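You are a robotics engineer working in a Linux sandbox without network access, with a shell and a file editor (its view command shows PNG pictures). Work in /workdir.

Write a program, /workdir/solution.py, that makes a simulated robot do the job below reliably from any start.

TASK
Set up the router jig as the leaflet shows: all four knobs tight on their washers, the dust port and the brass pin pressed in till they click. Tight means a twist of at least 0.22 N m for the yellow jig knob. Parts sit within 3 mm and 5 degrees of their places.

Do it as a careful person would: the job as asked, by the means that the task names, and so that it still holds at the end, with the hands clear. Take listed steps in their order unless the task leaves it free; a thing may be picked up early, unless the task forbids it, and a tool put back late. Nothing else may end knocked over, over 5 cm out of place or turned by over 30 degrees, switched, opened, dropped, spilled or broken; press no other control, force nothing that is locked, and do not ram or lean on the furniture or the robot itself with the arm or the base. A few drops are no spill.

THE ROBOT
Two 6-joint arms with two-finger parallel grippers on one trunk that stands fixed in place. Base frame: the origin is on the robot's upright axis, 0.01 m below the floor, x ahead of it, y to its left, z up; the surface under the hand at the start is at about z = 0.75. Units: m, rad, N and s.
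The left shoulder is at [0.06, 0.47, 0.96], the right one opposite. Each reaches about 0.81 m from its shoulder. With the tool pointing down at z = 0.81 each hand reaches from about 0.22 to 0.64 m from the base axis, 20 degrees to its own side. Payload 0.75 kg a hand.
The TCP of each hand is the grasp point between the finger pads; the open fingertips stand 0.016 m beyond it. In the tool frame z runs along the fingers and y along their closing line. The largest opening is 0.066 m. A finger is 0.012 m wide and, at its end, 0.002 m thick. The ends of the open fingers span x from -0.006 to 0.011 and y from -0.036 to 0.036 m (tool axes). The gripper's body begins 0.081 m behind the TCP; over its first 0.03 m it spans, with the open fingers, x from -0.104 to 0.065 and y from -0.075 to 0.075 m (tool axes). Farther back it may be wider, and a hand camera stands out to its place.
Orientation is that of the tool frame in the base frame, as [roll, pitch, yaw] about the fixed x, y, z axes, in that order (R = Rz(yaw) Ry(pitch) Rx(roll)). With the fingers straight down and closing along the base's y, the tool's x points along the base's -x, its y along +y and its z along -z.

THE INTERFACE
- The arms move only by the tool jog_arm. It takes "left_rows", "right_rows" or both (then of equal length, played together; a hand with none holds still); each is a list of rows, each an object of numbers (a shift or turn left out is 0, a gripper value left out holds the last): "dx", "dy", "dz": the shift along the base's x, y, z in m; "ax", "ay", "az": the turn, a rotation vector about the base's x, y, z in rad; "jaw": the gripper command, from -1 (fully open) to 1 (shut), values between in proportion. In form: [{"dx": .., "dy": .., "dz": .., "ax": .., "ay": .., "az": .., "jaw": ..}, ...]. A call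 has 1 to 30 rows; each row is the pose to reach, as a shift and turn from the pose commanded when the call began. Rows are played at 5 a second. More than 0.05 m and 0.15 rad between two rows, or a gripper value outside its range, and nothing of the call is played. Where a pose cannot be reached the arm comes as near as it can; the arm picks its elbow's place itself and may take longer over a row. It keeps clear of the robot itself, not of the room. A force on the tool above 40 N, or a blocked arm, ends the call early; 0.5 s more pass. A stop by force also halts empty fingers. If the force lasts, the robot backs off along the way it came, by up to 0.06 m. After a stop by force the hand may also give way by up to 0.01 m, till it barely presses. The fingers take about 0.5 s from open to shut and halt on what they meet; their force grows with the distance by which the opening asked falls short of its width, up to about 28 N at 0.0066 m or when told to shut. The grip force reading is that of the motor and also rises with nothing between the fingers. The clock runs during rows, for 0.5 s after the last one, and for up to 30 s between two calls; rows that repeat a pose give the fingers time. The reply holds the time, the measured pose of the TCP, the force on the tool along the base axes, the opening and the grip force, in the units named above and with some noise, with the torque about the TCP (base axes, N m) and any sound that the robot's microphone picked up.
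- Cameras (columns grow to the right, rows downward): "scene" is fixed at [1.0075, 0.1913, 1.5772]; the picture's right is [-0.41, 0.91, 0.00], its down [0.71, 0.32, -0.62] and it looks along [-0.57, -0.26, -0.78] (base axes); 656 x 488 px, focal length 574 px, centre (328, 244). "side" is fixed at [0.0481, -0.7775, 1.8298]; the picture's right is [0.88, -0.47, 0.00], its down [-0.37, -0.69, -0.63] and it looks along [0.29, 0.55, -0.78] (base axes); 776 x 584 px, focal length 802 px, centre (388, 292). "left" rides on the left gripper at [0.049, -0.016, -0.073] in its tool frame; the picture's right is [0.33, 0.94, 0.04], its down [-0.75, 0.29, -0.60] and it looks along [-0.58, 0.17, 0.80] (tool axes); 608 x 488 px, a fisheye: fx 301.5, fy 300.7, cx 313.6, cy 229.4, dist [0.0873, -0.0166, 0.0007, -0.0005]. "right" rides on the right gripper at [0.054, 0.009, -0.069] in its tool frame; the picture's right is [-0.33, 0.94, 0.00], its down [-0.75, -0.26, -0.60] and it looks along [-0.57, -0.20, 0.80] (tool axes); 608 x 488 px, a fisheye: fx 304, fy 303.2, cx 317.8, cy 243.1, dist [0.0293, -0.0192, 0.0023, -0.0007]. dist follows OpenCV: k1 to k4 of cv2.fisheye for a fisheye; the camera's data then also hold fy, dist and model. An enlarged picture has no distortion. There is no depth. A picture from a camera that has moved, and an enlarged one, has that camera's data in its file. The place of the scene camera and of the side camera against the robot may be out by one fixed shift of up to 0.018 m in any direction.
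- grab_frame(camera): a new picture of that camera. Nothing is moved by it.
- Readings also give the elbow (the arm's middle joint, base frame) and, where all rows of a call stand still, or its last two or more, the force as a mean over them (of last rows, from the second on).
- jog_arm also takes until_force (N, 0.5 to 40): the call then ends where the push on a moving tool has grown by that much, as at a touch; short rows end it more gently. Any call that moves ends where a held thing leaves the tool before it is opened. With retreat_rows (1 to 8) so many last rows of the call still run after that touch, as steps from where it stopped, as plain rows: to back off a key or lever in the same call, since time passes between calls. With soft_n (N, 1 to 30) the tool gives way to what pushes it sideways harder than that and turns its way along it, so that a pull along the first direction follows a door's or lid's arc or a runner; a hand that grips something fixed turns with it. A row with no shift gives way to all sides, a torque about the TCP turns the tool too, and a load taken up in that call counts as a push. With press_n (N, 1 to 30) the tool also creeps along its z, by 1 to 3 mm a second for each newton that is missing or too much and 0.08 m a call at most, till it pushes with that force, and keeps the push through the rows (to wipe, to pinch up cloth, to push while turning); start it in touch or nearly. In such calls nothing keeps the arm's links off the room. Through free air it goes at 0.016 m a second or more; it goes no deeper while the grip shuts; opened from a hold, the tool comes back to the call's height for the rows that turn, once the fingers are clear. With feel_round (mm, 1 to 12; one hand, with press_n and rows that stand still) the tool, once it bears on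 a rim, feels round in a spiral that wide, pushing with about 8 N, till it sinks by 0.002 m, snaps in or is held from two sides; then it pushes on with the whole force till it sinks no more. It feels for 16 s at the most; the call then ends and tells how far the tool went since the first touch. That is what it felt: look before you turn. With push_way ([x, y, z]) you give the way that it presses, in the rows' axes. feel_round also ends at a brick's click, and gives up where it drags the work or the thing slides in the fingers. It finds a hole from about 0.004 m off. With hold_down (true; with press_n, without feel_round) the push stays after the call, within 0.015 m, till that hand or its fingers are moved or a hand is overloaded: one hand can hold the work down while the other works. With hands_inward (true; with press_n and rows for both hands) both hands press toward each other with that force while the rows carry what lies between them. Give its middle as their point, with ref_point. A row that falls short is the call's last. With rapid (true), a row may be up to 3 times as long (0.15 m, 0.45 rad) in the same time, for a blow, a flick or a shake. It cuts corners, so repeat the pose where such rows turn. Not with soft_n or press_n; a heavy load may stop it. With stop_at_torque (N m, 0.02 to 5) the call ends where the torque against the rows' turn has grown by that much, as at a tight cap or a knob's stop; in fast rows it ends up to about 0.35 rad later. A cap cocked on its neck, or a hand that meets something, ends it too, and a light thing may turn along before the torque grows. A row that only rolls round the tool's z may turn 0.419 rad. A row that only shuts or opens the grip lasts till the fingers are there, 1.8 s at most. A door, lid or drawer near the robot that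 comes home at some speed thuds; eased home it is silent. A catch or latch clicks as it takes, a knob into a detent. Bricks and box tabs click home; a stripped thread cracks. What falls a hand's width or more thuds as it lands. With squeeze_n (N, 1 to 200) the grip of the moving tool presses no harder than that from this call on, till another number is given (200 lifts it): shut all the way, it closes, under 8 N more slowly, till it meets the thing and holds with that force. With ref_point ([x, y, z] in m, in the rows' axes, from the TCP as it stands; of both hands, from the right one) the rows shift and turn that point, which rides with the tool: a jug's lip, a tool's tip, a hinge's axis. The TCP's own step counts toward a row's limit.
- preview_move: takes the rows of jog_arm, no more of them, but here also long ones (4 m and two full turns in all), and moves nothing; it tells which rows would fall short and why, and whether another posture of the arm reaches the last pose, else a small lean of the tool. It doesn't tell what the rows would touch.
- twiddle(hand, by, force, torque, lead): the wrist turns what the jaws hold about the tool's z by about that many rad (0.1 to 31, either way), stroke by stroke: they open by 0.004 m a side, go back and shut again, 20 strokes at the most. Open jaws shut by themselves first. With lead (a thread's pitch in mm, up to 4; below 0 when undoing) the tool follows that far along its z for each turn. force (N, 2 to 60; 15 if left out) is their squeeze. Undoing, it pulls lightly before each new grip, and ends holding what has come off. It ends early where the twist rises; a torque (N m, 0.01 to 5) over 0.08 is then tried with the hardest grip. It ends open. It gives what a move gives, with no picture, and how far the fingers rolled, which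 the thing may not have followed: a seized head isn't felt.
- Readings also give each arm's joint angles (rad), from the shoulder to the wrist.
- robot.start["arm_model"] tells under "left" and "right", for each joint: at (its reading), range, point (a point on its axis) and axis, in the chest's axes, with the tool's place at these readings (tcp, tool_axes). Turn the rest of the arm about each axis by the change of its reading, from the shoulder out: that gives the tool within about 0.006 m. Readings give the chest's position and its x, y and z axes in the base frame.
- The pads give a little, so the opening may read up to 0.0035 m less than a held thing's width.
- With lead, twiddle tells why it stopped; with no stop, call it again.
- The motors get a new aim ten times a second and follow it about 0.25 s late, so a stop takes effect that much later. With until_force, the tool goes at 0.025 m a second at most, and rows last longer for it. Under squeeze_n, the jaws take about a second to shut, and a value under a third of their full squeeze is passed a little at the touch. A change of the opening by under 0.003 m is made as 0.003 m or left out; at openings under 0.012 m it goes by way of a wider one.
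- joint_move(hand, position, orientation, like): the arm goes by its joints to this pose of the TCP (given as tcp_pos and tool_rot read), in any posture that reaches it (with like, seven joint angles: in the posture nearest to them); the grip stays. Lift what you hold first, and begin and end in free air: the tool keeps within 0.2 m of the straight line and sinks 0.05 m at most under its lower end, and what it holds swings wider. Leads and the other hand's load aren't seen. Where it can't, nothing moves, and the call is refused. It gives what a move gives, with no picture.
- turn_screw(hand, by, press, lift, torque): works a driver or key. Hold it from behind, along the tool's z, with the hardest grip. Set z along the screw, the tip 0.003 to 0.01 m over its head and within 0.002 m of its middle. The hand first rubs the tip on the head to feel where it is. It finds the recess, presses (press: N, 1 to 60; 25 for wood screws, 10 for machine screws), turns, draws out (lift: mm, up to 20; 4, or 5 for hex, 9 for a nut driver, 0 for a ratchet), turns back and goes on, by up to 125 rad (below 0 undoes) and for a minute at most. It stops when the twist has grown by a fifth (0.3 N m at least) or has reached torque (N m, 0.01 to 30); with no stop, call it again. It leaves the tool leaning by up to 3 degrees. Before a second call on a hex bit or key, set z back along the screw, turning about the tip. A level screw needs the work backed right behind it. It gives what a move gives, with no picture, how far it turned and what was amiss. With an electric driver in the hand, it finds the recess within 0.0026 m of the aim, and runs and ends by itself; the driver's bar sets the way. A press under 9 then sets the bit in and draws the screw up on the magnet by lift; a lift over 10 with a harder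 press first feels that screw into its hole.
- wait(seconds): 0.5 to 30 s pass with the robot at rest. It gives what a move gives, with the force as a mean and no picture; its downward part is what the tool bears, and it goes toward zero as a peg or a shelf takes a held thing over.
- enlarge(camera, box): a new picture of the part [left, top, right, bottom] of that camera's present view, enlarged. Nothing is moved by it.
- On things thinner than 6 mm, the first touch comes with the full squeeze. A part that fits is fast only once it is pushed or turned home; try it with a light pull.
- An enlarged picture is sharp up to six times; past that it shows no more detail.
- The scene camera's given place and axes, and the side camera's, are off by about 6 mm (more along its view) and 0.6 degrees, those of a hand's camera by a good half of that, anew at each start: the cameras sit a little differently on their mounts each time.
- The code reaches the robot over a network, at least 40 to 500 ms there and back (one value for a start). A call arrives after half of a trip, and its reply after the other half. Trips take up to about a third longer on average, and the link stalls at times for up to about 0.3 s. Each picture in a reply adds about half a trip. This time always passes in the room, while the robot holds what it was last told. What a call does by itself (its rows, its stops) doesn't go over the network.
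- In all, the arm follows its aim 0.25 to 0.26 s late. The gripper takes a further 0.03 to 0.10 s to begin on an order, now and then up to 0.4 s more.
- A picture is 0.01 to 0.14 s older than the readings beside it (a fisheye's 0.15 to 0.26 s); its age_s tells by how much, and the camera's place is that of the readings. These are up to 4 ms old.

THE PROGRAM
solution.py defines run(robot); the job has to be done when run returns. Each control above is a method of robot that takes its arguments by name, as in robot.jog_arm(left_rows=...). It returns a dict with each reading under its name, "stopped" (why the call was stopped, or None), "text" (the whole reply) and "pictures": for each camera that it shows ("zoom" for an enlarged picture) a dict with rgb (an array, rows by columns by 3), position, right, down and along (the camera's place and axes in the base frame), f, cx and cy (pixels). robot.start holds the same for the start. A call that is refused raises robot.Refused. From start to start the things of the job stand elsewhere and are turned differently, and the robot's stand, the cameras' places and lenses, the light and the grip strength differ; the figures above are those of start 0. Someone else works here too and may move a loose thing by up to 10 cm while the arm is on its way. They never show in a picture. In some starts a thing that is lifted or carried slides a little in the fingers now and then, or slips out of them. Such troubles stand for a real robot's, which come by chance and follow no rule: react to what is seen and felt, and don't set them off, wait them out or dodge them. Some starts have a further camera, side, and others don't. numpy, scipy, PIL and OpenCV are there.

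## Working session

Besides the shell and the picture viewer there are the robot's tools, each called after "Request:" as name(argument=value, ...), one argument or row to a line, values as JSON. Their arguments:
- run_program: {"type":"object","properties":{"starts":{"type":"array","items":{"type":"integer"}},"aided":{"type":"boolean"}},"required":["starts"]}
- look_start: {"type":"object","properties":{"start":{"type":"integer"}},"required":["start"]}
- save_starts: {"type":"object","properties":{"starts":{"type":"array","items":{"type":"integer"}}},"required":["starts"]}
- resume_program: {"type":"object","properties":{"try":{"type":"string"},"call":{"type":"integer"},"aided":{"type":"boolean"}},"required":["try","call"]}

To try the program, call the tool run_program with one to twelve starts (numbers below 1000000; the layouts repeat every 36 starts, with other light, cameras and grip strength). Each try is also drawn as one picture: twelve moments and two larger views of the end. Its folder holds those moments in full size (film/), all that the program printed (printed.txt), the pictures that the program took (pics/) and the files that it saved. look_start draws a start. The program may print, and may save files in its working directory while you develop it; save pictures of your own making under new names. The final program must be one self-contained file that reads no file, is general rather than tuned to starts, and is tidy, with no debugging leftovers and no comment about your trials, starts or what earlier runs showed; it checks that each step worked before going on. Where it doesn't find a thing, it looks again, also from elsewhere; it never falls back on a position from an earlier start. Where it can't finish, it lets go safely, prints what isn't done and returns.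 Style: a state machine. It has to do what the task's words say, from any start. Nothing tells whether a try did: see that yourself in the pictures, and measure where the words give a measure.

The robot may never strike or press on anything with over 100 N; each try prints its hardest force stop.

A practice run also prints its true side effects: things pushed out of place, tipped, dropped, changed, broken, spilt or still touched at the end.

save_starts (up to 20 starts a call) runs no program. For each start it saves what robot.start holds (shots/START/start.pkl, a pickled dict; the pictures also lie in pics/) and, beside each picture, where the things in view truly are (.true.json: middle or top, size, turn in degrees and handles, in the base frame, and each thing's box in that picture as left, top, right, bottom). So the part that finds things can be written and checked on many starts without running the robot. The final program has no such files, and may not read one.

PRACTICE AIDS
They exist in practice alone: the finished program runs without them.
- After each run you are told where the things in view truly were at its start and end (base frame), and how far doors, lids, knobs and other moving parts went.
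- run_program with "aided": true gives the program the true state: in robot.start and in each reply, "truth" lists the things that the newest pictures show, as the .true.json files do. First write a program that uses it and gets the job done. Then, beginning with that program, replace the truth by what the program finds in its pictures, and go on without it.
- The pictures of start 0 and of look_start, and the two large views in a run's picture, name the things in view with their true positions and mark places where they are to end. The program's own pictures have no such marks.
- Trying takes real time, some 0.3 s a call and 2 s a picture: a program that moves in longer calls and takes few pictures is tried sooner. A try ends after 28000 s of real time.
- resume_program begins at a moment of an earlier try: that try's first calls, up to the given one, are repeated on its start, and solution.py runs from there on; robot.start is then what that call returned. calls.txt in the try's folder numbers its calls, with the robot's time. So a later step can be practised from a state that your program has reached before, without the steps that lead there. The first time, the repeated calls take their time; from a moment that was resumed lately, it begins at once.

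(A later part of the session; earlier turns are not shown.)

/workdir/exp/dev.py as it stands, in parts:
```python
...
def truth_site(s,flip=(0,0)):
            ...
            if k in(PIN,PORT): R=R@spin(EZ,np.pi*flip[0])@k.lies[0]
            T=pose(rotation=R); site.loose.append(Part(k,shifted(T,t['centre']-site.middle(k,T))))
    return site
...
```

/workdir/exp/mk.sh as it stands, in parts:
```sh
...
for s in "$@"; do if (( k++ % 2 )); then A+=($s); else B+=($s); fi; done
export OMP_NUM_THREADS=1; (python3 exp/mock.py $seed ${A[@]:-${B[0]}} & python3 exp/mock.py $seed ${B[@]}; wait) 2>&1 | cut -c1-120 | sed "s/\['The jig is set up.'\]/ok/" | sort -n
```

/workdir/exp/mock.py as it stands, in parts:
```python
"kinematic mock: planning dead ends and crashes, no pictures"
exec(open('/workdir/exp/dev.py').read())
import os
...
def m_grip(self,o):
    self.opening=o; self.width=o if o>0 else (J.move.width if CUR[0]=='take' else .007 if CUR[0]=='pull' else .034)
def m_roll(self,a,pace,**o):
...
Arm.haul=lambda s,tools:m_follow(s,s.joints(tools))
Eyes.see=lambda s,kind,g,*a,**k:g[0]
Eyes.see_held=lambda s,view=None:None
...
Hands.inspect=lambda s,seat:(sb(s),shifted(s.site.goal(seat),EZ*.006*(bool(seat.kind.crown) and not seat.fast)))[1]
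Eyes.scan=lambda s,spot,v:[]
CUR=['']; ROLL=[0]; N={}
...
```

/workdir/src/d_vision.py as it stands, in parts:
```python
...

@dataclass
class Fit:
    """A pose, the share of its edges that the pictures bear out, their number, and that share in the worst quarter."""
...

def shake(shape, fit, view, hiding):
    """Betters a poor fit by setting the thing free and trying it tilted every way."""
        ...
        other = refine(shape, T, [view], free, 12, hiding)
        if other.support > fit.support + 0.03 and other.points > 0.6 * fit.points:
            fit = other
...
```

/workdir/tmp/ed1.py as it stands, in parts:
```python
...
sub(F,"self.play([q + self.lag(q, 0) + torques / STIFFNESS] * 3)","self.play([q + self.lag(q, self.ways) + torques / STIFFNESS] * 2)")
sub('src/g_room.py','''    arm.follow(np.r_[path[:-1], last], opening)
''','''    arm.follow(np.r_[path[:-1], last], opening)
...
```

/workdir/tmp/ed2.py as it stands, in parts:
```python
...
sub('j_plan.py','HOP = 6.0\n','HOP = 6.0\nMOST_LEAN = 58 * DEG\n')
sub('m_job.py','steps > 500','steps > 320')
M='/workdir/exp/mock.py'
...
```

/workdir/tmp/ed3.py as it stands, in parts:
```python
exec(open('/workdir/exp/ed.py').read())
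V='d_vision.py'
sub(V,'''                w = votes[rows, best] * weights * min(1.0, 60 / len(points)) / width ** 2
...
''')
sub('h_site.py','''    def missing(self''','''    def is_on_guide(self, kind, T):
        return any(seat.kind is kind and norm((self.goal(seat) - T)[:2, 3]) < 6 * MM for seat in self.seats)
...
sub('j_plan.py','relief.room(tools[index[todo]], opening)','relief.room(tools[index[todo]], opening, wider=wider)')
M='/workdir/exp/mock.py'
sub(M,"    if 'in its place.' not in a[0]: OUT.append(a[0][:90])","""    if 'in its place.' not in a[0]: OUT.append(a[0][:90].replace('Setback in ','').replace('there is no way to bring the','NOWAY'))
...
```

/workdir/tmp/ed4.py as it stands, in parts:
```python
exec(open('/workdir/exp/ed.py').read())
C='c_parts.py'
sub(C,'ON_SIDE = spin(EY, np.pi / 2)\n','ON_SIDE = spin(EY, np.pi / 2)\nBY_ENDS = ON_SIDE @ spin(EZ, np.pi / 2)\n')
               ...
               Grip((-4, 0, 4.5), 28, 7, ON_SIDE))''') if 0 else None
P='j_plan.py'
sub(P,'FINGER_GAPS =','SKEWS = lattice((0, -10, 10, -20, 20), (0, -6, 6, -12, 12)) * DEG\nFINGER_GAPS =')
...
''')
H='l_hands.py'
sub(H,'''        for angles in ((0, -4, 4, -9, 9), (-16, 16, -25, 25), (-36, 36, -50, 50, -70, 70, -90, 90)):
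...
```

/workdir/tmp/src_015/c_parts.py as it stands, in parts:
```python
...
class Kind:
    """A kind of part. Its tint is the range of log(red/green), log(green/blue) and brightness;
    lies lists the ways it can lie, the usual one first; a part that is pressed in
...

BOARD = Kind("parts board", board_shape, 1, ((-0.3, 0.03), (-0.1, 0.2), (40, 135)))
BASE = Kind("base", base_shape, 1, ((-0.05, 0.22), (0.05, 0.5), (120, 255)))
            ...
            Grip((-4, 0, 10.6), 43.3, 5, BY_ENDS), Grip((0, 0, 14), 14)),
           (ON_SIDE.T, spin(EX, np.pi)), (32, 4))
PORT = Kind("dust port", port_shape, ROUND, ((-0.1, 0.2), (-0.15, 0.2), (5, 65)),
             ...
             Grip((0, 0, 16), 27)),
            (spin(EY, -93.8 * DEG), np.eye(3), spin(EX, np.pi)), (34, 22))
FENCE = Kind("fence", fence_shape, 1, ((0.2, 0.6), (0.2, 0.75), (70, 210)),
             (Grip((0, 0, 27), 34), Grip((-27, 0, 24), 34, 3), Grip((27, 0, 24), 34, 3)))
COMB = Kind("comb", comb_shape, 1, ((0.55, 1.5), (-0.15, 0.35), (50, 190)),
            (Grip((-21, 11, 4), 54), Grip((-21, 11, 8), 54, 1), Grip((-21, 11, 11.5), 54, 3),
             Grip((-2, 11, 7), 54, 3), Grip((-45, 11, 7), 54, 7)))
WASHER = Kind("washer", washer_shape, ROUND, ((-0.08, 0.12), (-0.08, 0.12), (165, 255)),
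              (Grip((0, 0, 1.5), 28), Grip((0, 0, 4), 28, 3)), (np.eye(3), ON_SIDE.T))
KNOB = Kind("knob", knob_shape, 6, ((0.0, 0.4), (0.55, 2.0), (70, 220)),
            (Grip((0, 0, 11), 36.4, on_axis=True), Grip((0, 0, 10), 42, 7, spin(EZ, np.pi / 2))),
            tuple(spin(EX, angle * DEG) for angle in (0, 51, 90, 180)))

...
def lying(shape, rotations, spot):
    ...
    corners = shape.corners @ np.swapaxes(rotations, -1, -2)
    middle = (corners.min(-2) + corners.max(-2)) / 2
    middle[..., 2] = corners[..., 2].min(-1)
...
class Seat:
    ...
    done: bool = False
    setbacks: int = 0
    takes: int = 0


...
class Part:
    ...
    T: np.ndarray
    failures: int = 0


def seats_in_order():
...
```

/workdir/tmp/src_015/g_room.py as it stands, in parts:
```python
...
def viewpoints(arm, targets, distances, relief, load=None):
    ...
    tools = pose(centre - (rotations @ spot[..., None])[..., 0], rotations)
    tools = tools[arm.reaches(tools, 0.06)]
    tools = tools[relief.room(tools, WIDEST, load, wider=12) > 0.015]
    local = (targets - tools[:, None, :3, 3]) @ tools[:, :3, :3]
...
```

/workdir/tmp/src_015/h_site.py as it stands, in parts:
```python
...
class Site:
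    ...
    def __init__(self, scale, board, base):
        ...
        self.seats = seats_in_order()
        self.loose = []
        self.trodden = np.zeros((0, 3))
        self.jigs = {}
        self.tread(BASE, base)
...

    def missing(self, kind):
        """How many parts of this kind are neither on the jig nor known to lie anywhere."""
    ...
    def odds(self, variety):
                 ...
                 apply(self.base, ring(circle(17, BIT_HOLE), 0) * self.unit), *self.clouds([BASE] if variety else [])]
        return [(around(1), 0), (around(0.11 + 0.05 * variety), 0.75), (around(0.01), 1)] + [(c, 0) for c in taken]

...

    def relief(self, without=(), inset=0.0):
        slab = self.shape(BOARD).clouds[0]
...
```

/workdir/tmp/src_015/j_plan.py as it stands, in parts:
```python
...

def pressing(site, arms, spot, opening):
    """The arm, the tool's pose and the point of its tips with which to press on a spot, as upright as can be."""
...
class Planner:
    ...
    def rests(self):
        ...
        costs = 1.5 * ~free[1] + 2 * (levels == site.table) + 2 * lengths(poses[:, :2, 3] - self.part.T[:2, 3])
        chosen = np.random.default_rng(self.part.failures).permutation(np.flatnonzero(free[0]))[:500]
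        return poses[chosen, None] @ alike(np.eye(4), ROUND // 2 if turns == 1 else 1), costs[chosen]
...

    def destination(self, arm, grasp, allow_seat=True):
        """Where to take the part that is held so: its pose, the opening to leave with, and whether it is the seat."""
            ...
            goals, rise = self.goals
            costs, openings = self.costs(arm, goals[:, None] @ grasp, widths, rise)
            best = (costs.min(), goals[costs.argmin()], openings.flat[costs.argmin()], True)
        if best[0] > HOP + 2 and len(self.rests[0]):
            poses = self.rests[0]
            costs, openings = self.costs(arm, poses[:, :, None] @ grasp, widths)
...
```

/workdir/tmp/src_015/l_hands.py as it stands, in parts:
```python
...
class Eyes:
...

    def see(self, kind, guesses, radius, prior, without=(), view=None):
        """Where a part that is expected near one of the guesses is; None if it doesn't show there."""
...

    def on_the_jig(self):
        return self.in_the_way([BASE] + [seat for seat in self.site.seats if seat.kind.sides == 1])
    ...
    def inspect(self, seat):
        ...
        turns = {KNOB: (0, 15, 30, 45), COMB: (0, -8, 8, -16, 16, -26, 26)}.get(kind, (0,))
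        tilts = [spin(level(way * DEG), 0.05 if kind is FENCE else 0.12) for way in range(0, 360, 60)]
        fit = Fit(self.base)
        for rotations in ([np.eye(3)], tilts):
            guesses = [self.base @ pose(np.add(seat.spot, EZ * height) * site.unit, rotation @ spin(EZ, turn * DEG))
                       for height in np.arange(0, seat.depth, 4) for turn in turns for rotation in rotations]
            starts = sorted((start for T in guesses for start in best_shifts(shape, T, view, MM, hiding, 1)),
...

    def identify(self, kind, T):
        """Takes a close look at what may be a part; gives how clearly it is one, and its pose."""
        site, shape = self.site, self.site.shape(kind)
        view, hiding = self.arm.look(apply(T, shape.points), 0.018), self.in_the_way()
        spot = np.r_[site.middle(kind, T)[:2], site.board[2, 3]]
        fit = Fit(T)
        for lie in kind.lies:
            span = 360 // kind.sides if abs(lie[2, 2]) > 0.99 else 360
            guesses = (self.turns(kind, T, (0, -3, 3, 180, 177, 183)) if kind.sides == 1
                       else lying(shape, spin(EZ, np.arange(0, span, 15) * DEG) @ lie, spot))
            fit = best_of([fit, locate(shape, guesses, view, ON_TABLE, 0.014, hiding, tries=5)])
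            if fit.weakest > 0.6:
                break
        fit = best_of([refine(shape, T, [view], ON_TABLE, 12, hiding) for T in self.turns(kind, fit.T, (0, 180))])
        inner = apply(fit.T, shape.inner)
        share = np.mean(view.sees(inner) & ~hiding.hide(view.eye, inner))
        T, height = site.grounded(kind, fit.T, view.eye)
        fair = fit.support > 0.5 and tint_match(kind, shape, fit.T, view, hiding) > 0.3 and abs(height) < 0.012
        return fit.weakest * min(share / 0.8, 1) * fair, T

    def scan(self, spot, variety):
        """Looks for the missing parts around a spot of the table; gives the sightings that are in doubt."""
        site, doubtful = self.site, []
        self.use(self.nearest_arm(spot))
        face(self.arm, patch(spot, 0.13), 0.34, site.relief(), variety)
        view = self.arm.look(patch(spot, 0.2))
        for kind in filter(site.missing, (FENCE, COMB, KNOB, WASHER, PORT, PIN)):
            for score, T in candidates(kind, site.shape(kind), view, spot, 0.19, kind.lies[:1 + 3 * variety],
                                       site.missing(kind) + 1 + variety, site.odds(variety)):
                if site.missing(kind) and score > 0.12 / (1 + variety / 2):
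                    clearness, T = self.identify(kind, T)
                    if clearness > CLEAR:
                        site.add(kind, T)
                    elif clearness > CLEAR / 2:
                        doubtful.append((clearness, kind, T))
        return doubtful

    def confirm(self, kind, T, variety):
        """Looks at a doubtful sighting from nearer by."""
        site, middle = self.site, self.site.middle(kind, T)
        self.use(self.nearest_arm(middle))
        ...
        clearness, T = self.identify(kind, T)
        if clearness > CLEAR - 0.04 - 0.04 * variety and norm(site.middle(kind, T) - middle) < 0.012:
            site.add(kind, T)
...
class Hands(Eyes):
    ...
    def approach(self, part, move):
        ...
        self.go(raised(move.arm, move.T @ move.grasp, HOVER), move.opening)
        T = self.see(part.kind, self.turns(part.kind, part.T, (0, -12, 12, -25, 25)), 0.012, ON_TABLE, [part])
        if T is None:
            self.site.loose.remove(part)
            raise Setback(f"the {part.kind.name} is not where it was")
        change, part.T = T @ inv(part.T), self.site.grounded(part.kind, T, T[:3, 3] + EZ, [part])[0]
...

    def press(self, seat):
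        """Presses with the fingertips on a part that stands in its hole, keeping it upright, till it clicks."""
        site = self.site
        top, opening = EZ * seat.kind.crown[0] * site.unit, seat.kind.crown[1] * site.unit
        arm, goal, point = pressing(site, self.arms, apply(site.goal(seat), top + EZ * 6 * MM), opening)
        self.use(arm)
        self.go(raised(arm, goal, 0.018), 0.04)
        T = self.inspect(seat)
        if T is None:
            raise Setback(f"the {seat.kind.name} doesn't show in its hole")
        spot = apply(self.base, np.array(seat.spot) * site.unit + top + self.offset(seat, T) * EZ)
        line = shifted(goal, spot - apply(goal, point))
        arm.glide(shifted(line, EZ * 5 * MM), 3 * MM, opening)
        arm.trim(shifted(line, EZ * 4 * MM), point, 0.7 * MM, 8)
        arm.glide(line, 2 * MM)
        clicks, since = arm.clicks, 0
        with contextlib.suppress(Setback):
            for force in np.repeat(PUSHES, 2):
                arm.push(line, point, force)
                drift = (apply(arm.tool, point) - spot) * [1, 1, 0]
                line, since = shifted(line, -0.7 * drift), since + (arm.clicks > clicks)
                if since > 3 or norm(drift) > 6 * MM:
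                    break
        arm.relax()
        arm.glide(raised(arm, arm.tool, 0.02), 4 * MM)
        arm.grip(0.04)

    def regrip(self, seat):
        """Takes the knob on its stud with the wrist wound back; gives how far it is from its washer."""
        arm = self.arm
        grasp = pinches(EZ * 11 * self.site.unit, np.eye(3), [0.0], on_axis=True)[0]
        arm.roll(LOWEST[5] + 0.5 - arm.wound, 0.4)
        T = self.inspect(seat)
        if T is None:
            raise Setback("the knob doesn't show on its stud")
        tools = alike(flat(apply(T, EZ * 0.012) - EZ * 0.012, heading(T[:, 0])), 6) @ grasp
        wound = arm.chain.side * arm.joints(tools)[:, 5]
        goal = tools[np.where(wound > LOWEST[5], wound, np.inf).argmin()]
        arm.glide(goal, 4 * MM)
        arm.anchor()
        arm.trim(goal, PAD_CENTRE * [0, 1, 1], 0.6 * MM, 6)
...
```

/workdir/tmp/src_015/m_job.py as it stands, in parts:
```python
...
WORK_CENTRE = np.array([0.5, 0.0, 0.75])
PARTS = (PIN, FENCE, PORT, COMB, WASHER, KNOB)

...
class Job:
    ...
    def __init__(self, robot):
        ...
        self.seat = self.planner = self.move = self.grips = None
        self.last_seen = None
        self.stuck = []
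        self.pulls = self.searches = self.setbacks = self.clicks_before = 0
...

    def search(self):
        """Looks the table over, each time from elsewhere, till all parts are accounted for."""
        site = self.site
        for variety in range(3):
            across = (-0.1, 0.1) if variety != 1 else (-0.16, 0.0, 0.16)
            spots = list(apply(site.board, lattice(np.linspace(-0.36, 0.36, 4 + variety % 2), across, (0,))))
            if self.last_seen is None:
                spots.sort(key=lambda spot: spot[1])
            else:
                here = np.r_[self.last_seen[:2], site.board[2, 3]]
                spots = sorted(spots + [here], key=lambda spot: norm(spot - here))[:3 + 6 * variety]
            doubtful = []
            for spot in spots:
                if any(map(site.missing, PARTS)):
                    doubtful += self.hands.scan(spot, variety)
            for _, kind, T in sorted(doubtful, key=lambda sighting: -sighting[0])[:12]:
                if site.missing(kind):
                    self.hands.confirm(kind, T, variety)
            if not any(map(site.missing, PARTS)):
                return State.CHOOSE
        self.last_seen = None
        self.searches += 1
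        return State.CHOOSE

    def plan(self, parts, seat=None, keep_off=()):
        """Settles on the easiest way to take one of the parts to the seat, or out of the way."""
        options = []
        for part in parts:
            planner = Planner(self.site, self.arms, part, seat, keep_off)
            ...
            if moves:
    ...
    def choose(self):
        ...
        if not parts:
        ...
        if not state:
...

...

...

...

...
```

View /workdir/tmp/a.png

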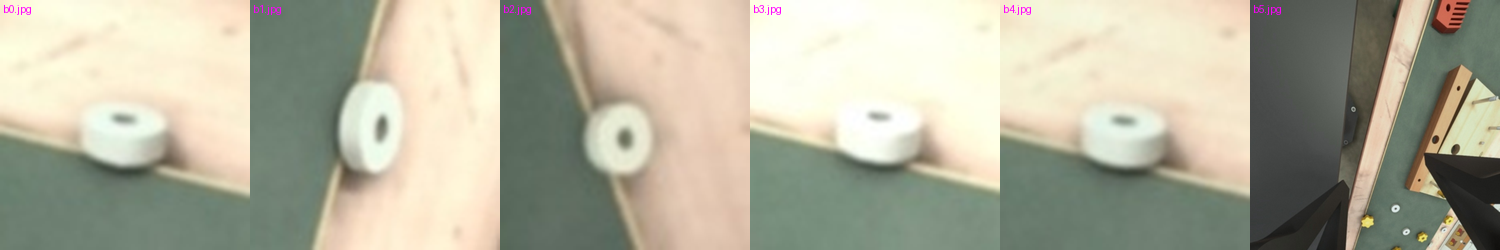

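```bash
cd /workdir && python3 - <<'E'
exec(open('/workdir/exp/ed.py').read())
f='c_parts.py'
cut(f,'    """A kind of part. Its tint','BOARD = Kind(','''    """A kind of part. Its tint is the range of log(red/green), log(green/blue) and brightness.
    The first of its lies is the one in which it is put down. A part that is pressed in has a crown:
    the height at which the fingertips press, and its width there if they pinch it for that."""
    name: str
    build: object
    sides: int
    tint: tuple
    grips: tuple = ()
    lies: tuple = (np.eye(3),)
    rare_lies: tuple = ()
    crown: tuple = ()


def tipped(*angles):
    return tuple(spin(EX, angle * DEG) for angle in angles)


''')
sub(f,"(ON_SIDE.T, spin(EX, np.pi)), (32, 4))","(ON_SIDE.T,), tipped(180), (32, 0))")
sub(f,"(spin(EY, -93.8 * DEG), np.eye(3), spin(EX, np.pi)), (34, 22))","(spin(EY, -93.8 * DEG),), tipped(0, 180), (21, 27))")
sub(f,"Grip((27, 0, 24), 34, 3)))","Grip((27, 0, 24), 34, 3)), tipped(0), tipped(15, -15))")
sub(f,"Grip((-45, 11, 7), 54, 7)))","Grip((-45, 11, 7), 54, 7)),\n            tipped(0), (*tipped(22, -22), spin(EY, 0.3), spin(EY, -0.3)))")
sub(f,"(np.eye(3), ON_SIDE.T))","tipped(0, 27), (ON_SIDE.T,))")
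sub(f,"tuple(spin(EX, angle * DEG) for angle in (0, 51, 90, 180)))","tipped(0), tipped(25, 51, 90, 180))")

f='l_hands.py'
cut(f,"    def see(self, kind","    def on_the_jig",'''    def see(self, part):
        """Where a loose part lies, if it is near its known place; else None."""
        shape, hiding = self.site.shape(part.kind), self.in_the_way([part])
        view = self.arm.look(apply(part.T, shape.points), 0.015)
        fit = match(shape, self.turns(part.kind, part.T, (0, -12, 12, -25, 25)), view, ON_TABLE, 0.012, hiding)
        if part.kind is FENCE:
            fit = best_of([fit, refine(shape, self.turns(FENCE, fit.T, [180])[0], [view], ON_TABLE, 7, hiding)])
        fit = shake(shape, fit, view, hiding)
        return fit.T if fit.support > SHOWN and fit.weakest > 0.2 and fit.points > 25 else None

    def see_held(self, view=None):
        """Measures how the part lies in the fingers, where it can slide and swivel but stays between them."""
        tool, kind = self.arm.tool, self.part.kind
        if self.arm.width < 4 * MM:
            raise Setback(f"the {kind.name} is no longer in the fingers")
        shape, hiding, pads = self.site.shape(kind), self.in_the_way([self.part]), apply(tool, PAD_CENTRE)
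        view = view or self.arm.look(apply(self.held_pose, shape.points), 0.012)
        across = self.planned_grasp[:3, 1]
        grasp = turned(self.grasp, rot_between(self.grasp[:3, 1], across), apply(self.grasp, PAD_CENTRE))
        expected = tool @ inv(shifted(grasp, across * (across @ (self.planned_grasp - grasp)[:3, 3])))
        to_pads = np.kron(np.eye(2), tool[:3, :3].T)
        to_pads[:3, 3:] = tool[:3, :3].T @ np.cross(np.eye(3), pads - expected[:3, 3]).T
        fit = Fit(expected)
        for axes, angles in (([EY], (0, 4, 9)), ([EY, EX, EZ, tool[2, :3]], (7, 15, 24)), ([EY], (36, 50, 70, 90))):
            guesses = [turned(expected, spin(tool[:3, :3] @ axis, side * angle * DEG), pads)
                       for axis in axes for angle in angles for side in (1, -1)]
            other = match(shape, guesses, view, to_pads.T @ IN_HAND @ to_pads, 8 * MM, hiding)
            if other.support < SHOWN + 0.1:
                other = shake(shape, other, view, hiding, gain=0.07)
            if other.points > max(0.5 * fit.points, 25) and other.support > fit.support + 0.05:
                fit = other
            if fit.support > SHOWN + 0.1:
                break
        unmoved = norm((fit.T - expected)[:3, 3]) < 3 * MM and angle_between(fit.T[:3, 2], expected[:3, 2]) < 8 * DEG
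        if fit.support < (0.4 if unmoved else SHOWN):
            raise Setback(f"the {kind.name} doesn't show in the fingers")
        self.grasp = inv(fit.T) @ tool
        if angle_between(self.grasp[:3, 1], across) > 3 * DEG or abs(across @ (self.grasp - grasp)[:3, 3]) > 2 * MM:
            self.planned_grasp = self.grasp

''')
sub(f,"""        tilts = [spin(level(way * DEG), 0.05 if kind is FENCE else 0.12) for way in range(0, 360, 60)]
        fit = Fit(self.base)
        for rotations in ([np.eye(3)], tilts):
""","""        fit = Fit(self.base)
        for tilt in (0, 0.05) if kind is FENCE else (0, 0.12, 0.22):
            rotations = [spin(level(way * DEG), tilt) for way in range(0, 360, 45 if tilt else 360)]
""")
cut(f,"    def identify(","    def confirm(",'''    def identify(self, kind, T):
        """Takes a close look at what may be a part; gives how clearly it is one, and its pose."""
        site, shape = self.site, self.site.shape(kind)
        view, hiding = self.arm.look(apply(T, shape.points), 0.018), self.in_the_way()
        spot = np.r_[site.middle(kind, T)[:2], site.board[2, 3]]
        verdicts = [(0, T)]
        for k, lie in enumerate(kind.lies + kind.rare_lies if kind.sides > 1 else kind.lies):
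            span = 360 // kind.sides if abs(lie[2, 2]) > 0.99 else 360
            guesses = (self.turns(kind, T, (0, -3, 3, 180, 177, 183)) if kind.sides == 1
                       else lying(shape, spin(EZ, np.arange(0, span, 15) * DEG) @ lie, spot))
            fit = locate(shape, guesses, view, ON_TABLE, 0.014, hiding, tries=5)
            fit = best_of([refine(shape, T, [view], ON_TABLE, 12, hiding) for T in self.turns(kind, fit.T, (0, 180))])
            if fit.support > 0.35 and fit.weakest > 0.05:
                clearness, place = self.judge(kind, shake(shape, fit, view, hiding), view, hiding)
                verdicts.append((clearness * (1 if k < len(kind.lies) else 0.85), place))
            if verdicts[-1][0] > CLEAR + 0.05:
                break
        return max(verdicts, key=lambda verdict: verdict[0])

    def judge(self, kind, fit, view, hiding):
        """How clearly a fit shows a part that rests on something, and its pose there."""
        shape = self.site.shape(kind)
        inner = apply(fit.T, shape.inner)
        share = np.mean(view.sees(inner) & ~hiding.hide(view.eye, inner))
        T, height = self.site.grounded(kind, fit.T, view.eye)
        fair = fit.support > 0.5 and tint_match(kind, shape, fit.T, view, hiding) > 0.3 and abs(height) < 0.014
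        return fit.weakest * min(share / 0.8, 1) * fair, T

    def scan(self, kinds, spot, variety):
        """Looks for missing parts of these kinds around a spot; gives the sightings that are in doubt."""
        site, doubtful = self.site, []
        self.use(self.nearest_arm(spot))
        face(self.arm, patch(spot, 0.13), 0.34, site.relief(), variety)
        view = self.arm.look(patch(spot, 0.2))
        groups = [(kind, kind.lies) for kind in kinds] + [(kind, kind.rare_lies) for kind in kinds if variety]
        for kind, lies in filter(lambda group: site.missing(group[0]), groups):
            count = site.missing(kind) + (1 + min(variety, 2)) * (lies is kind.lies)
            for score, T in candidates(kind, site.shape(kind), view, spot, 0.19, lies, count, site.odds(variety)):
                if site.missing(kind) and score > (0.06 if variety else 0.12):
                    clearness, T = self.identify(kind, T)
                    if clearness > CLEAR + 0.1 * site.is_beyond_board(T):
                        site.add(kind, T)
                    elif clearness > CLEAR / 2:
                        doubtful.append((clearness, kind, T))
        return doubtful

''')
sub(f,"clearness > CLEAR - 0.04 - 0.04 * variety and","clearness > CLEAR - 0.04 * min(variety + 1, 3) and")
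cut(f,"    def press(self, seat):","    def regrip(",'''    def press(self, seat):
        """Presses a part that stands in its hole till it clicks: a solid one on its top, a tube in a pinch."""
        height, width = np.array(seat.kind.crown) * self.site.unit
        opening = max(0.04, width + 0.018)
        spot = apply(self.site.goal(seat), EZ * (height + 6 * MM))
        arm, goal, point = pressing(self.site, self.arms, seat, spot, opening if width else 4 * MM)
        self.use(arm)
        self.go(raised(arm, goal, 0.026 if width else 0.018), opening)
        T = self.standing(seat)
        if width:
            self.lower_to(shifted(goal, apply(T, EZ * height) - apply(goal, point)))
            arm.grip(0)
            if abs(arm.width - width) > 5 * MM:
                raise Setback(f"the fingers missed the {seat.kind.name}")
            for _ in range(3):
                if self.push_home(self.straighten(seat, point), point):
                    break
            arm.grip(opening)
        else:
            line = shifted(goal, apply(self.upright(seat, T), EZ * height) - apply(goal, point))
            arm.glide(shifted(line, EZ * 5 * MM), 3 * MM, 4 * MM)
            arm.trim(shifted(line, EZ * 4 * MM), point, 0.7 * MM, 8)
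            arm.glide(line, 2 * MM)
            self.push_home(line, point)
        arm.glide(raised(arm, arm.tool, max(goal[2, 3] + 0.018 - arm.tool[2, 3], 0.02)), 4 * MM)
        arm.grip(opening)

    def standing(self, seat):
        T = self.inspect(seat)
        if T is None:
            raise Setback(f"the {seat.kind.name} doesn't show on its place")
        return T

    def upright(self, seat, T):
        """The pose at the height of T that is straight over the seat."""
        spot = apply(self.base, np.array(seat.spot) * self.site.unit + self.offset(seat, T) * EZ)
        return pose(spot, rot_between(T[:3, 2], EZ) @ T[:3, :3])

    def straighten(self, seat, point):
        """Sets the pinched part upright in its hole; gives the tool's pose for that."""
        for _ in range(3):
            T = self.standing(seat)
            line = self.upright(seat, T) @ inv(T) @ self.arm.tool
            if tilt_of(T) < 0.035:
                break
            self.arm.trim(line, point, 0.5 * MM, 4)
        return line

    def push_home(self, line, point):
        """Presses harder and harder along the vertical, unless the tips stray from it; tells whether it clicked."""
        arm, spot = self.arm, apply(line, point)
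        clicks, since, bias = arm.clicks, 0, np.zeros(3)
        with contextlib.suppress(Setback):
            for force in np.repeat(PUSHES, 2):
                drift = (apply(arm.tool, point) - spot) * [1, 1, 0]
                if since > 3 or norm(drift) > 6 * MM or norm(bias) > 16 * MM:
                    break
                bias, since = bias - 0.7 * drift, since + (arm.clicks > clicks)
                arm.push(shifted(line, bias - 0.5 * drift), point, force)
        arm.relax()
        return arm.clicks > clicks

''')
sub(f,'''        T = self.inspect(seat)
        if T is None:
            raise Setback("the knob doesn't show on its stud")
''','''        T = self.standing(seat)
''')
sub('d_vision.py',"def shake(shape, fit, view, hiding):","def shake(shape, fit, view, hiding, gain=0.03):")
sub('d_vision.py',"fit.support + 0.03 and","fit.support + gain and")
f='j_plan.py'
cut(f,"def pressing(","@dataclass\nclass Move",'''def pressing(site, arms, seat, spot, opening):
    """The arm, the tool's pose and the point of its tips with which to press at a spot, as upright as can be.

    A pinch closes across the arm's reach, where the arm gives most, and so keeps the part from tipping that way."""
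    lean, yaw = lattice(np.array([0, -6, 6, -10, 10, -14, 14, -18, 18, -24, 24, -30, 30]), np.arange(24) * 15).T * DEG
    rotations, pinched = spin(EZ, yaw) @ spin(EY, lean) @ DOWN, seat.kind.crown[1] > 0
    corner = np.sign(rotations[:, 2, :1].round(3)) * (not pinched)
    points = (np.array([np.mean(TIP_EDGE), 0, TIP]) + corner * EX * 4.5) * MM
    tools = pose(spot - (rotations @ points[..., None])[..., 0], rotations)
    costs = np.array([tool_costs(arm, tools, opening, site.relief([seat]), 0.013)[0] + 6 * np.abs(lean)
                      + 3 * pinched * np.abs(rotations[:, :, 1] @ unit(spot - arm.chain.shoulder)) for arm in arms])
    a, k = np.unravel_index(costs.argmin(), costs.shape)
    if np.isinf(costs[a, k]):
        raise Setback("no arm can press there")
    return arms[a], tools[k], points[k]


''')
sub('h_site.py','''    def missing(self''','''    def is_beyond_board(self, T):
        return T[0, 3] > self.board[0, 3] and abs(apply(inv(self.board), T[:3, 3])[1]) > 215 * self.unit

    def missing(self''')
sub('h_site.py',"0.11 + 0.05 * variety","0.11 + 0.05 * min(variety, 2)")
sub('g_room.py',"    tools = tools[arm.reaches(tools, 0.06)]\n","    tools = tools[arm.reaches(tools, 0.06) & (lengths((tools[:, :3, 3] - arm.chain.shoulder)[:, :2]) > 0.19)]\n")
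E
cat src/k_drag.py; python3 - <<'E'
import pickle
T=pickle.load(open('/workdir/tmp/truth.pkl','rb'))
print(T[7][7]); print([(s,t['name'][-5:],t.get('tilt')) for s in range(36) for t in T[s] if 3<(t.get('tilt') or 0) and not('pin' in t['name'] or 'port' in t['name']) or ('pin' in t['name'] or 'port' in t['name']) and abs(t.get('tilt',0)-92)>5])
E
```

```text
# ---------------------------------------------------------------- planning how to draw the base within reach

EASY_REACH = 0.565
LEEWAY = {PIN: (0, 0.06), FENCE: (0.12, 0), PORT: (0, 0.08), COMB: (0.1, 0), WASHER: (0, 0.06), KNOB: (0, 0)}
GYRATION = 0.11
PULL_STEP = 0.0125


def in_frames(places, points):
    """The points' x and y in each of the level frames given by x, y and yaw."""
    dx, dy = np.moveaxis(points[:, :2] - places[..., None, :2], -1, 0)
    cos, sin = np.cos(places[..., 2:]), np.sin(places[..., 2:])
    return np.stack([cos * dx + sin * dy, cos * dy - sin * dx], -1)


def overreach(site, arms, places, seat):
    """How far a seat lies beyond easy reach with the base at these places.

    A leaning hand gains some reach: along the base for the long parts, any way for the round ones."""
    along, around = LEEWAY[seat.kind]
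    shoulders = in_frames(places, np.array([arm.chain.shoulder for arm in arms]))
    offsets = np.maximum(np.abs(shoulders - np.array(seat.spot[:2]) * site.unit) - [along, 0], 0)
    return np.maximum(lengths(offsets).min(-1) - around - EASY_REACH, 0)


def place_of(T):
    return np.array([T[0, 3], T[1, 3], heading(T[:, 0])])


def dragged(places, stud, shifts):
    """Where the base gets to when one of its studs is drawn by a small shift."""
    lever = (spin(EZ, places[..., 2]) @ np.r_[stud, 0])[..., :2]
    across = lever[..., ::-1] * [-1, 1]
    turn = (across * shifts).sum(-1, keepdims=True) / (GYRATION ** 2 + stud @ stud)
    return places + np.concatenate([shifts - turn * across, turn], -1)


@dataclass
class Pull:
    """One pull at a stud: the base's places on the way."""
    seat: Seat
    places: np.ndarray


class Mover:
    """Finds a few pulls at the studs that bring the seats within reach, and the parts that are in the way."""

    def __init__(self, site, arms, urgent, fixed=()):
        self.site, self.arms, self.urgent = site, arms, urgent
        self.half = site.shape(BASE).corners.max(0)[:2]
        self.start = place_of(site.base)
        self.things = [apply(p.T, site.shape(p.kind).points[::len(site.shape(p.kind).points) // 40 + 1]) for p in site.loose]
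        self.things += site.clouds()[:2]
        self.tolls = np.array([1000 if p in fixed else 12 if p.kind is FENCE else 2.5 for p in site.loose] + [1000] * 2)
        self.margins = np.minimum(self.gaps(self.start) - 2 * MM, 0.012)
        self.overhang_limit = np.maximum(self.overhang(self.start) + 3 * MM, 0.008)

    def gaps(self, places):
        return np.stack([(np.abs(in_frames(places, points)) - self.half).max(-1).min(-1) for points in self.things], -1)

    def overhang(self, places):
        corners = apply(inv(self.site.board) @ flat(places * [1, 1, 0], places[..., 2]), self.site.shape(BASE).clouds[0][:4])
        extent = np.concatenate([corners[..., :2], -corners[..., :2]], -1).max(-2)
        return extent - np.tile(self.site.shape(BOARD).corners.max(0)[:2], 2)

    def shortfall(self, places):
        return sum(overreach(self.site, self.arms, places, seat) * (500 if seat in self.urgent else 8)
                   for seat in self.site.seats if not seat.done)

    def grips(self, seat, places):
        """The best arm and tool poses for holding this stud through these places; None if there are none."""
        site, relief = self.site, self.site.relief(without=[BASE])
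        while seat.under and not seat.under.part:
            seat = Seat(seat.kind, (*seat.spot[:2], seat.under.spot[2]), 0, seat.under.under)
        point = np.add(seat.spot, (0, 0, 4)) * site.unit
        grasps = np.concatenate([pinches(point, spin(EZ, yaw * DEG), np.arange(-50, 51, 10) * DEG) for yaw in range(0, 180, 15)])
        tools = flat(np.c_[places[:, :2], np.full(len(places), site.base[2, 3])], places[:, 2])[:, None] @ grasps
        options, askew = [], (1 - (tools[:, :, :3, 1] @ unit((tools[-1] - tools[0])[:, :3, 3].mean(0))) ** 2).mean(0)
        for arm in self.arms:
            first = tool_costs(arm, tools[0], 0.014, relief, rise=0.015)[0]
            last = tool_costs(arm, tools[-1], 0.014, Relief(0, [PLATFORM]), rise=0.015)[0]
            costs = np.where(np.abs(arm.joints(tools[0]) - arm.joints(tools[-1])).max(1) < 1.5, first + last + 6 * askew, np.inf)
            options.append((costs.min(), arm, tools[:, costs.argmin()]))
        cost, arm, tools = min(options, key=lambda option: option[0])
        return (arm, tools) if np.isfinite(cost) else None

    def plan(self):
        """The pulls, and the parts that have to go before them."""
        site = self.site
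        studs = [s for s in site.seats if s.kind is KNOB and not s.part]
        ways = np.array([level(angle * DEG)[:2] for angle in range(0, 360, 15)]) * PULL_STEP
        shoulders = np.array([arm.chain.shoulder for arm in self.arms])
        beam = [(0.0, [], self.start, np.zeros(len(self.things), bool))]
        best = (self.shortfall(self.start) - 1, [], beam[0][3])
        for _ in range(3):
            spent, histories, starts, hits = (np.array(c) if k != 1 else c for k, c in enumerate(zip(*beam)))
            found = []
            for seat in studs:
                if not histories[0] and not self.grips(seat, starts):
                    continue
                stud, trail = np.array(seat.spot[:2]) * site.unit, [np.repeat(starts[:, None], len(ways), 1)]
                for _ in range(8):
                    trail.append(dragged(trail[-1], stud, ways))
                trail = np.stack(trail, 2)
                hit = np.logical_or.accumulate(self.gaps(trail) < self.margins, axis=2) | hits[:, None, None]
                held = np.maximum.accumulate(lengths(in_frames(trail, shoulders) - stud), axis=2).min(-1) < 0.7
                fair = held & np.logical_and.accumulate((self.overhang(trail) <= self.overhang_limit).all(-1), axis=2)
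                cost = spent[:, None, None] + 1 + 0.012 * seat.spot[2] + 5 * PULL_STEP * np.arange(9)
                total = np.where(fair, cost + hit @ self.tolls + self.shortfall(trail), np.inf)[..., 1:]
                for b, w, n in zip(*np.unravel_index(np.argsort(total, axis=None)[:300], total.shape)):
                    pulls = histories[b] + [Pull(seat, trail[b, w, :n + 2])]
                    found.append((total[b, w, n], cost[b, 0, n + 1], pulls, trail[b, w, n + 1], hit[b, w, n + 1]))
            distinct = {}
            for option in sorted(found, key=lambda option: option[0]):
                if option[0] < 900:
                    distinct.setdefault(tuple(np.round(option[3] / [0.025, 0.025, 0.15])), option)
            options = list(distinct.values())[:24]
            if not options:
                break
            best = min(best, (options[0][0], options[0][2], options[0][4]), key=lambda option: option[0])
            beam = [option[1:] for option in options]
        return best[1], [part for part, hit in zip(site.loose, best[2]) if hit]

    def swept(self, pulls):
        """The room that the base takes up during these pulls."""
        corners = lattice(*[(-h - 0.015, h + 0.015) for h in self.half], (1,))
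        return [apply(flat(place * [1, 1, 0], place[2]), corners) for pull in pulls for place in pull.places]

{'name': 'thick nylon washer', 'centre': [0.294, -0.199, 0.747], 'size': [0.028, 0.028, 0.009], 'yaw': 154.0, 'tilt': 29, 'foot_top_z': [0.735, 0.76], 'box': [86, 30, 122, 65]}
[(1, 'asher', 27), (1, 'g pin', 69), (4, 'fence', 19), (4, ' comb', 13), (4, 'asher', 45), (6, ' comb', 11), (7, 'asher', 29), (8, ' comb', 11), (13, 'asher', 35), (17, ' comb', 8), (19, 'asher', 39), (19, 'asher', 27), (22, ' port', 74), (25, ' comb', 7), (27, ' knob', 50), (29, ' comb', 7), (30, ' knob', 90), (32, ' comb', 7), (33, 'asher', 41)]
```

```bash
cd /workdir && python3 - <<'E'
exec(open('/workdir/exp/ed.py').read())
sub('c_parts.py',"tipped(0, 27), (ON_SIDE.T,))","tipped(0, 33), tipped(50, 90))")
sub('l_hands.py',"T = self.see(part.kind, self.turns(part.kind, part.T, (0, -12, 12, -25, 25)), 0.012, ON_TABLE, [part])","T = self.see(part)")
f='m_job.py'
cut(f,"    def search(self):","    def plan(",'''    def search(self):
        """Looks the table over, each time from elsewhere, till the parts of the wanted kinds are accounted for."""
        site = self.site
        kinds, self.wanted = self.wanted, ()
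        for sweep in range(3):
            variety = sweep + 3 * self.searches * (sweep > 0)
            across = (-0.1, 0.1) if sweep != 1 else (-0.17, 0.0, 0.17)
            spots = list(apply(site.board, lattice(np.linspace(-0.36, 0.36, 4 + sweep % 2), across, (0,))))
            if self.last_seen is None:
                spots.sort(key=lambda spot: spot[1])
            else:
                here = np.r_[self.last_seen[:2], site.board[2, 3]]
                spots = sorted(spots + [here], key=lambda spot: norm(spot - here))[:3 + 4 * sweep]
            doubtful = []
            for spot in spots:
                if any(map(site.missing, kinds)):
                    with contextlib.suppress(Setback):
                        doubtful += self.hands.scan(kinds, spot, variety)
            for _, kind, T in sorted(doubtful, key=lambda sighting: -sighting[0])[:10]:
                if site.missing(kind):
                    with contextlib.suppress(Setback):
                        self.hands.confirm(kind, T, variety)
            if not any(map(site.missing, kinds)):
                return State.CHOOSE
        self.searches += 1
        return State.CHOOSE

''')
sub('/workdir/exp/dev.py',"            T=pose(rotation=R); site","""            tilt=t.get('tilt',0) if k not in(PIN,PORT) else abs(t['tilt']-(90 if k is PIN else 94))
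            if tilt>4:
                c=apply(inv(site.board),np.array(t['centre'])); o=site.board[:3,1]*np.sign(c[1]) if abs(c[1])/sc>.13 else site.board[:3,0]*np.sign(c[0])
                R=spin(np.cross(EZ,o),tilt*DEG)@R
            T=pose(rotation=R); site""")
sub('/workdir/exp/mock.py',"Eyes.see=lambda s,kind,g,*a,**k:g[0]","Eyes.see=lambda s,part:part.T")
sub('/workdir/exp/mock.py',"lambda s,spot,v:[]","lambda s,k,spot,v:[]")
sub('/workdir/exp/mock.py',".007 if CUR[0]=='pull' else .034",".007 if CUR[0]=='pull' else .025 if CUR[0]=='press' else .034")
E
cat > tmp/t3.py <<'E'
exec(open('/workdir/exp/dev.py').read())
arms=dummy_arms()
for s in range(36):
    site=truth_site(s)
    for p in site.loose: p.T=site.grounded(p.kind,p.T,p.T[:3,3]+EZ,[p])[0]; site.tread(p.kind,p.T)
    for p in site.loose:
        P=Planner(site,arms,p); poses=alike(settled(p.kind,p.T),p.kind.sides)
        m=P.moves(poses,SKEWS[:1],[0,0])
        if m and m[0].cost<5: continue
        m2=P.moves(poses,SKEWS,[0,0]); c=site.middle(p.kind,p.T); a=min(arms,key=lambda a:norm(a.chain.shoulder-c)); r=(c-a.chain.shoulder)*[1,1,0]
        b=apply(inv(site.board),apply(p.T,site.shape(p.kind).corners))[:,1]; b=np.abs(b)-.165*site.scale
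        print(s,p.kind.name,c[:2]*1e3,f'tilt {tilt_of(p.T)/DEG:.0f} d={norm(r):.3f} ang={min(angle_between(r,p.T[:3,1]),angle_between(r,-p.T[:3,1]))/DEG:.0f} edge {b.min()*1e3:.0f}..{b.max()*1e3:.0f}',[round(x[0].cost,1) if x else None for x in(m,m2)])
E
python3 tmp/t3.py | sed 's/np.float64//g'
```

```text
0 washer [634. -77.] tilt 0 d=0.696 ang=19 edge 29..56 [None, None]
1 knob [ 634. -123.] tilt 0 d=0.671 ang=14 edge 4..42 [(9.0), (4.5)]
2 brass pin [292. 146.] tilt 90 d=0.398 ang=18 edge 10..42 [(8.9), (6.7)]
2 comb [674. 212.] tilt 0 d=0.666 ang=14 edge 10..76 [None, (17.8)]
4 fence [314.02  80.  ] tilt 19 d=0.465 ang=69 edge -2..57 [None, (3.0)]
5 brass pin [415.    32.01] tilt 90 d=0.564 ang=80 edge -107..-79 [(17.0), (16.9)]
7 comb [664. 220.] tilt 0 d=0.654 ang=34 edge -62..38 [None, (5.7)]
8 comb [661.  91.] tilt 11 d=0.710 ang=32 edge -7..49 [None, None]
10 brass pin [620. 198.] tilt 90 d=0.623 ang=29 edge 3..40 [(5.8), (5.2)]
10 washer [ 227. -278.] tilt 0 d=0.255 ang=56 edge -1..26 [(5.8), (5.8)]
10 knob [607. -72.] tilt 0 d=0.677 ang=1 edge 11..51 [None, (8.4)]
13 comb [589.99 193.  ] tilt 0 d=0.598 ang=0 edge -66..14 [None, (3.4)]
15 washer [651. -88.] tilt 0 d=0.704 ang=46 edge 31..57 [None, None]
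18 brass pin [531.99 270.  ] tilt 90 d=0.513 ang=63 edge -115..-72 [(5.1), (5.1)]
20 brass pin [419. 120.] tilt 90 d=0.501 ang=82 edge -114..-82 [(5.1), (5.1)]
21 comb [642.06 134.01] tilt 0 d=0.672 ang=20 edge -47..45 [None, (12.7)]
22 brass pin [641. 159.] tilt 90 d=0.659 ang=12 edge 6..40 [None, (14.7)]
25 knob [668. -48.] tilt 0 d=0.740 ang=77 edge -24..15 [None, None]
26 comb [619.  54.] tilt 0 d=0.697 ang=23 edge -32..33 [None, None]
28 washer [230.   3.] tilt 0 d=0.497 ang=76 edge 4..31 [None, None]
30 washer [ 632. -179.] tilt 0 d=0.642 ang=49 edge 25..51 [(7.5), (7.5)]
30 knob [258.02 -20.  ] tilt 90 d=0.492 ang=78 edge 19..41 [None, None]
31 knob [ 650. -131.] tilt 0 d=0.681 ang=2 edge 6..46 [None, None]
```

```bash
cd /workdir && python3 - <<'E'
exec(open('/workdir/exp/ed.py').read())
f='h_site.py'
sub(f,"        self.loose = []\n","        self.loose = []\n        self.lost = None\n")
sub(f,"    def relief(self",'''    def lose(self, part):
        """Notes that a part is no longer where it was last known to be."""
        self.loose, self.lost = [other for other in self.loose if other is not part], part

    def relief(self''')
sub('l_hands.py',"            self.site.loose.remove(part)\n","            self.site.lose(part)\n")
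sub('l_hands.py',"spot = np.r_[site.middle(kind, T)[:2], site.board[2, 3]]","spot = np.r_[site.middle(kind, T)[:2], apply(T, shape.corners)[:, 2].min()]")
f='m_job.py'
sub(f,"PARTS = (PIN, FENCE, PORT, COMB, WASHER, KNOB)","PARTS = (FENCE, COMB, KNOB, WASHER, PORT, PIN)")
sub(f,"        self.last_seen = None\n        self.stuck","        self.stuck")
cut(f,"    def search(self):","            doubtful = []",'''    def search(self):
        """Looks for a part that got lost, else for all that are missing; in each sweep from elsewhere."""
        site = self.site
        lost, site.lost = site.lost, None
        kinds = [lost.kind] if lost else PARTS
        for sweep in range(3):
            variety = sweep + 3 * self.searches * (sweep > 0)
            across = (-0.1, 0.1) if sweep != 1 else (-0.17, 0.0, 0.17)
            spots = list(apply(site.board, lattice(np.linspace(-0.36, 0.36, 4 + sweep % 2), across, (0,))))
            spots.sort(key=lambda spot: spot[1])
            if lost:
                here = np.r_[lost.T[:2, 3], site.board[2, 3]]
                spots = sorted(spots + [here], key=lambda spot: norm(spot - here))[:3 + 4 * sweep]
            if sweep and self.seat:
                spots += [site.base[:3, 3] + EZ * (sweep - 1) * 0.028]
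''')
sub(f,"            doubtful = []\n","            doubtful = [(1, lost.kind, lost.T)] if lost else []\n")
sub(f,"State.SEARCH if self.searches < 2","State.SEARCH if self.searches < 4")
sub(f,"""            site.loose.remove(parts[0])
            self.last_seen = parts[0].T[:3, 3]
""","""            site.lose(parts[0])
""")
sub(f,"middle = self.last_seen = ","middle = ")
cut(f,"    def check(self):","    def recover(",'''    def check(self):
        """Looks whether the part sits in its place, and what it still needs."""
        hands, seat, kind = self.hands, self.seat, self.seat.kind
        fastening = State.PRESS if kind.crown else State.TIGHTEN if kind is KNOB else None
        sightings = []
        for variety in range(4):
            if variety:
                targets = apply(self.site.goal(seat), self.site.shape(kind).inner[::5])
                face(hands.arm, targets, 0.2, self.relief, variety + seat.setbacks)
            T = hands.inspect(seat)
            if T is None:
                continue
            if fastening and not seat.fast:
                return fastening
            if self.is_home(T):
                seat.done = True
                print(f"The {kind.name} is in its place.")
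                return State.CHOOSE
            sightings.append(T)
            if fastening or len(sightings) > 1:
                break
        seat.fast = False
        if not sightings:
            self.site.lose(seat.part)
            seat.part = None
            raise Setback(f"the {kind.name} is not in its place")
        if not fastening:
            self.site.loose.append(Part(kind, sightings[0]))
            seat.part = None
        raise Setback(f"the {kind.name} is not down yet")

    def is_home(self, T):
        """Tells whether a part at T is down in the seat; one that wasn't heard to click has to show it plainly."""
        height = self.hands.offset(self.seat, T)[2]
        if not self.seat.kind.crown:
            return height < 2.2 * MM
        if self.clicks > self.clicks_before:
            return height < 3.5 * MM
        return height < 1.2 * MM and tilt_of(T) < 0.05 and self.seat.setbacks > 1

''')
sub(f,"""            self.last_seen = hands.held_pose[:3, 3]
            self.site.loose.remove(hands.release(0.02))
""","""            self.site.lose(hands.release(0.02))
""")
sub(f,"""        hands.find_base_again()
        return State.SEARCH
""","""        hands.find_base_again()
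        return State.SEARCH if self.site.lost else State.CHOOSE
""")
sub(f,"""            self.last_seen = part.T[:3, 3]
            self.site.loose.remove(part)
""","""            self.site.lose(part)
""")
sub(f,"        part.failures -= 1\n","        part.failures -= 1\n        part.takes += 1\n")
sub('c_parts.py',"    setbacks: int = 0\n    takes: int = 0\n","    setbacks: int = 0\n")
sub('c_parts.py',"    failures: int = 0\n","    failures: int = 0\n    takes: int = 0\n")
f='j_plan.py'
sub(f,"""            costs, openings = self.costs(arm, goals[:, None] @ grasp, widths, rise)
""","""            costs, openings = self.costs(arm, goals[:, None] @ grasp, widths, rise)
            for k in np.flatnonzero(np.isfinite(costs)):
                costs[k] += 20 * self.hidden(arm, shifted(goals[k], EZ * rise), grasp) - 2 * max(self.part.takes - 2, 0)
""")
sub(f,"    def destination(",'''    def hidden(self, arm, T, grasp):
        """The share of the held part at T that other things hide from the hand's camera."""
        points = apply(T, self.site.shape(self.kind).inner)
        return self.site.solids([self.part]).hide((T @ grasp @ arm.mount)[:3, 3], points).mean() ** 2

    def destination(''')
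sub(f,"default_rng(self.part.failures)","default_rng(self.part.failures + self.part.takes // 3)")
sub('m_job.py',"5 * max(part.failures - 1, 0)","5 * max(part.failures + part.takes // 2 - 1, 0)")
E
grep -n last_seen src/*.py; time exp/mk.sh 0 $(seq 0 35) | grep -v " ok"
```

```text
                                                                ~~~^^^^^^
                                                                ~~~^^^^^^
                   ~~~~~~~~~~~~~^^^^^^^^^
                   ~~~~~~~~~~~~~^^^^^^^^^
                   ~~~~~~~~~~~~~^^^^^^^^^^^^^^^^^^^^^^^^^^^^^^^
                   ~~~~~~~~~~~~~^^^^^^^^^^^^^^^^^^^^^^^^^^^^^^^
            ^^^^^^^^^^^^^^^^^^
            ^^^^^^^^^^^^^^^^^^
    J.run(); builtins.print(s,f"takes={N.get('take')} pulls={N.get('pull')} {time.time()-t:.0f}s",OUT[:3],OUT[-1] if len
    J.run(); builtins.print(s,f"takes={N.get('take')} pulls={N.get('pull')} {time.time()-t:.0f}s",OUT[:3],OUT[-1] if len
    clearness, T = self.identify(kind, T)
    clearness, T = self.identify(kind, T)
    def new(self): CUR[0]=name; N[name]=N.get(name,0)+1; return old(self)
    def new(self): CUR[0]=name; N[name]=N.get(name,0)+1; return old(self)
    reply = self.robot.enlarge(camera=self.name, box=[int(v) for v in (*low, *high)])
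    reply = self.robot.enlarge(camera=self.name, box=[int(v) for v in (*low, *high)])
    self.hands.confirm(kind, T, variety)
    self.hands.confirm(kind, T, variety)
    state = getattr(self, state.name.lower())()
    state = getattr(self, state.name.lower())()
    view, hiding = self.arm.look(apply(T, shape.points), 0.018), self.in_the_way()
    view, hiding = self.arm.look(apply(T, shape.points), 0.018), self.in_the_way()
    ~~~~~^^
    ~~~~~^^
    ~~~~~~~~~~~~~~~~~~^^^^^^^^^^^^^^^^^^
    ~~~~~~~~~~~~~~~~~~^^^^^^^^^^^^^^^^^^
  File "/workdir/exp/mock.py", line 31, in new
  File "/workdir/exp/mock.py", line 31, in new
  File "/workdir/exp/mock.py", line 63, in <module>
  File "/workdir/exp/mock.py", line 63, in <module>
  File "/workdir/src/f_arm.py", line 243, in look
  File "/workdir/src/f_arm.py", line 243, in look
  File "/workdir/src/l_hands.py", line 181, in identify
  File "/workdir/src/l_hands.py", line 181, in identify
  File "/workdir/src/l_hands.py", line 229, in confirm
  File "/workdir/src/l_hands.py", line 229, in confirm
  File "/workdir/src/m_job.py", line 24, in run
  File "/workdir/src/m_job.py", line 24, in run
  File "/workdir/src/m_job.py", line 95, in search
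  File "/workdir/src/m_job.py", line 95, in search
AttributeError: type object 'Rob' has no attribute 'enlarge'
AttributeError: type object 'Rob' has no attribute 'enlarge'
Traceback (most recent call last):
Traceback (most recent call last):
real	2m12.141s
user	3m26.187s
sys	0m2.735s
```

```bash
cd /workdir && sed -i 's/^Eyes.scan=.*/Eyes.scan=Eyes.confirm=lambda s,k,spot,v:[]/' exp/mock.py && sed -i 's/ | sort -n$//' exp/mk.sh && time exp/mk.sh 0 $(seq 0 35) | grep -v " ok" | tail -20
```

```text
8 takes=5 pulls=3 9s ['CHOOSE: NOWAY comb to its place', 'Not done: comb, washer, washer, washer, washer, knob, knob, kn
15 takes=4 pulls=1 5s ['CARRY: there is no place for the dust port', 'Not done: dust port, comb, comb, washer, washer, w
21 takes=9 pulls=2 17s ['CARRY: there is no place for the comb', 'Not done: comb, washer, washer, washer, washer, knob, 
16 takes=8 pulls=2 32s ['CHOOSE: NOWAY washer to its place', 'CHOOSE: NOWAY washer to its place', 'CHOOSE: NOWAY washer 
25 takes=17 pulls=3 45s ['CHOOSE: NOWAY knob to its place', 'Not done: knob'] 
26 takes=6 pulls=2 10s ['CHOOSE: NOWAY comb to its place', 'Not done: comb, washer, washer, washer, washer, knob, knob, 
30 takes=13 pulls=2 16s ['CHOOSE: NOWAY knob to its place', 'Not done: knob'] 
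real	5m48.035s
user	10m38.035s
sys	0m7.313s
```

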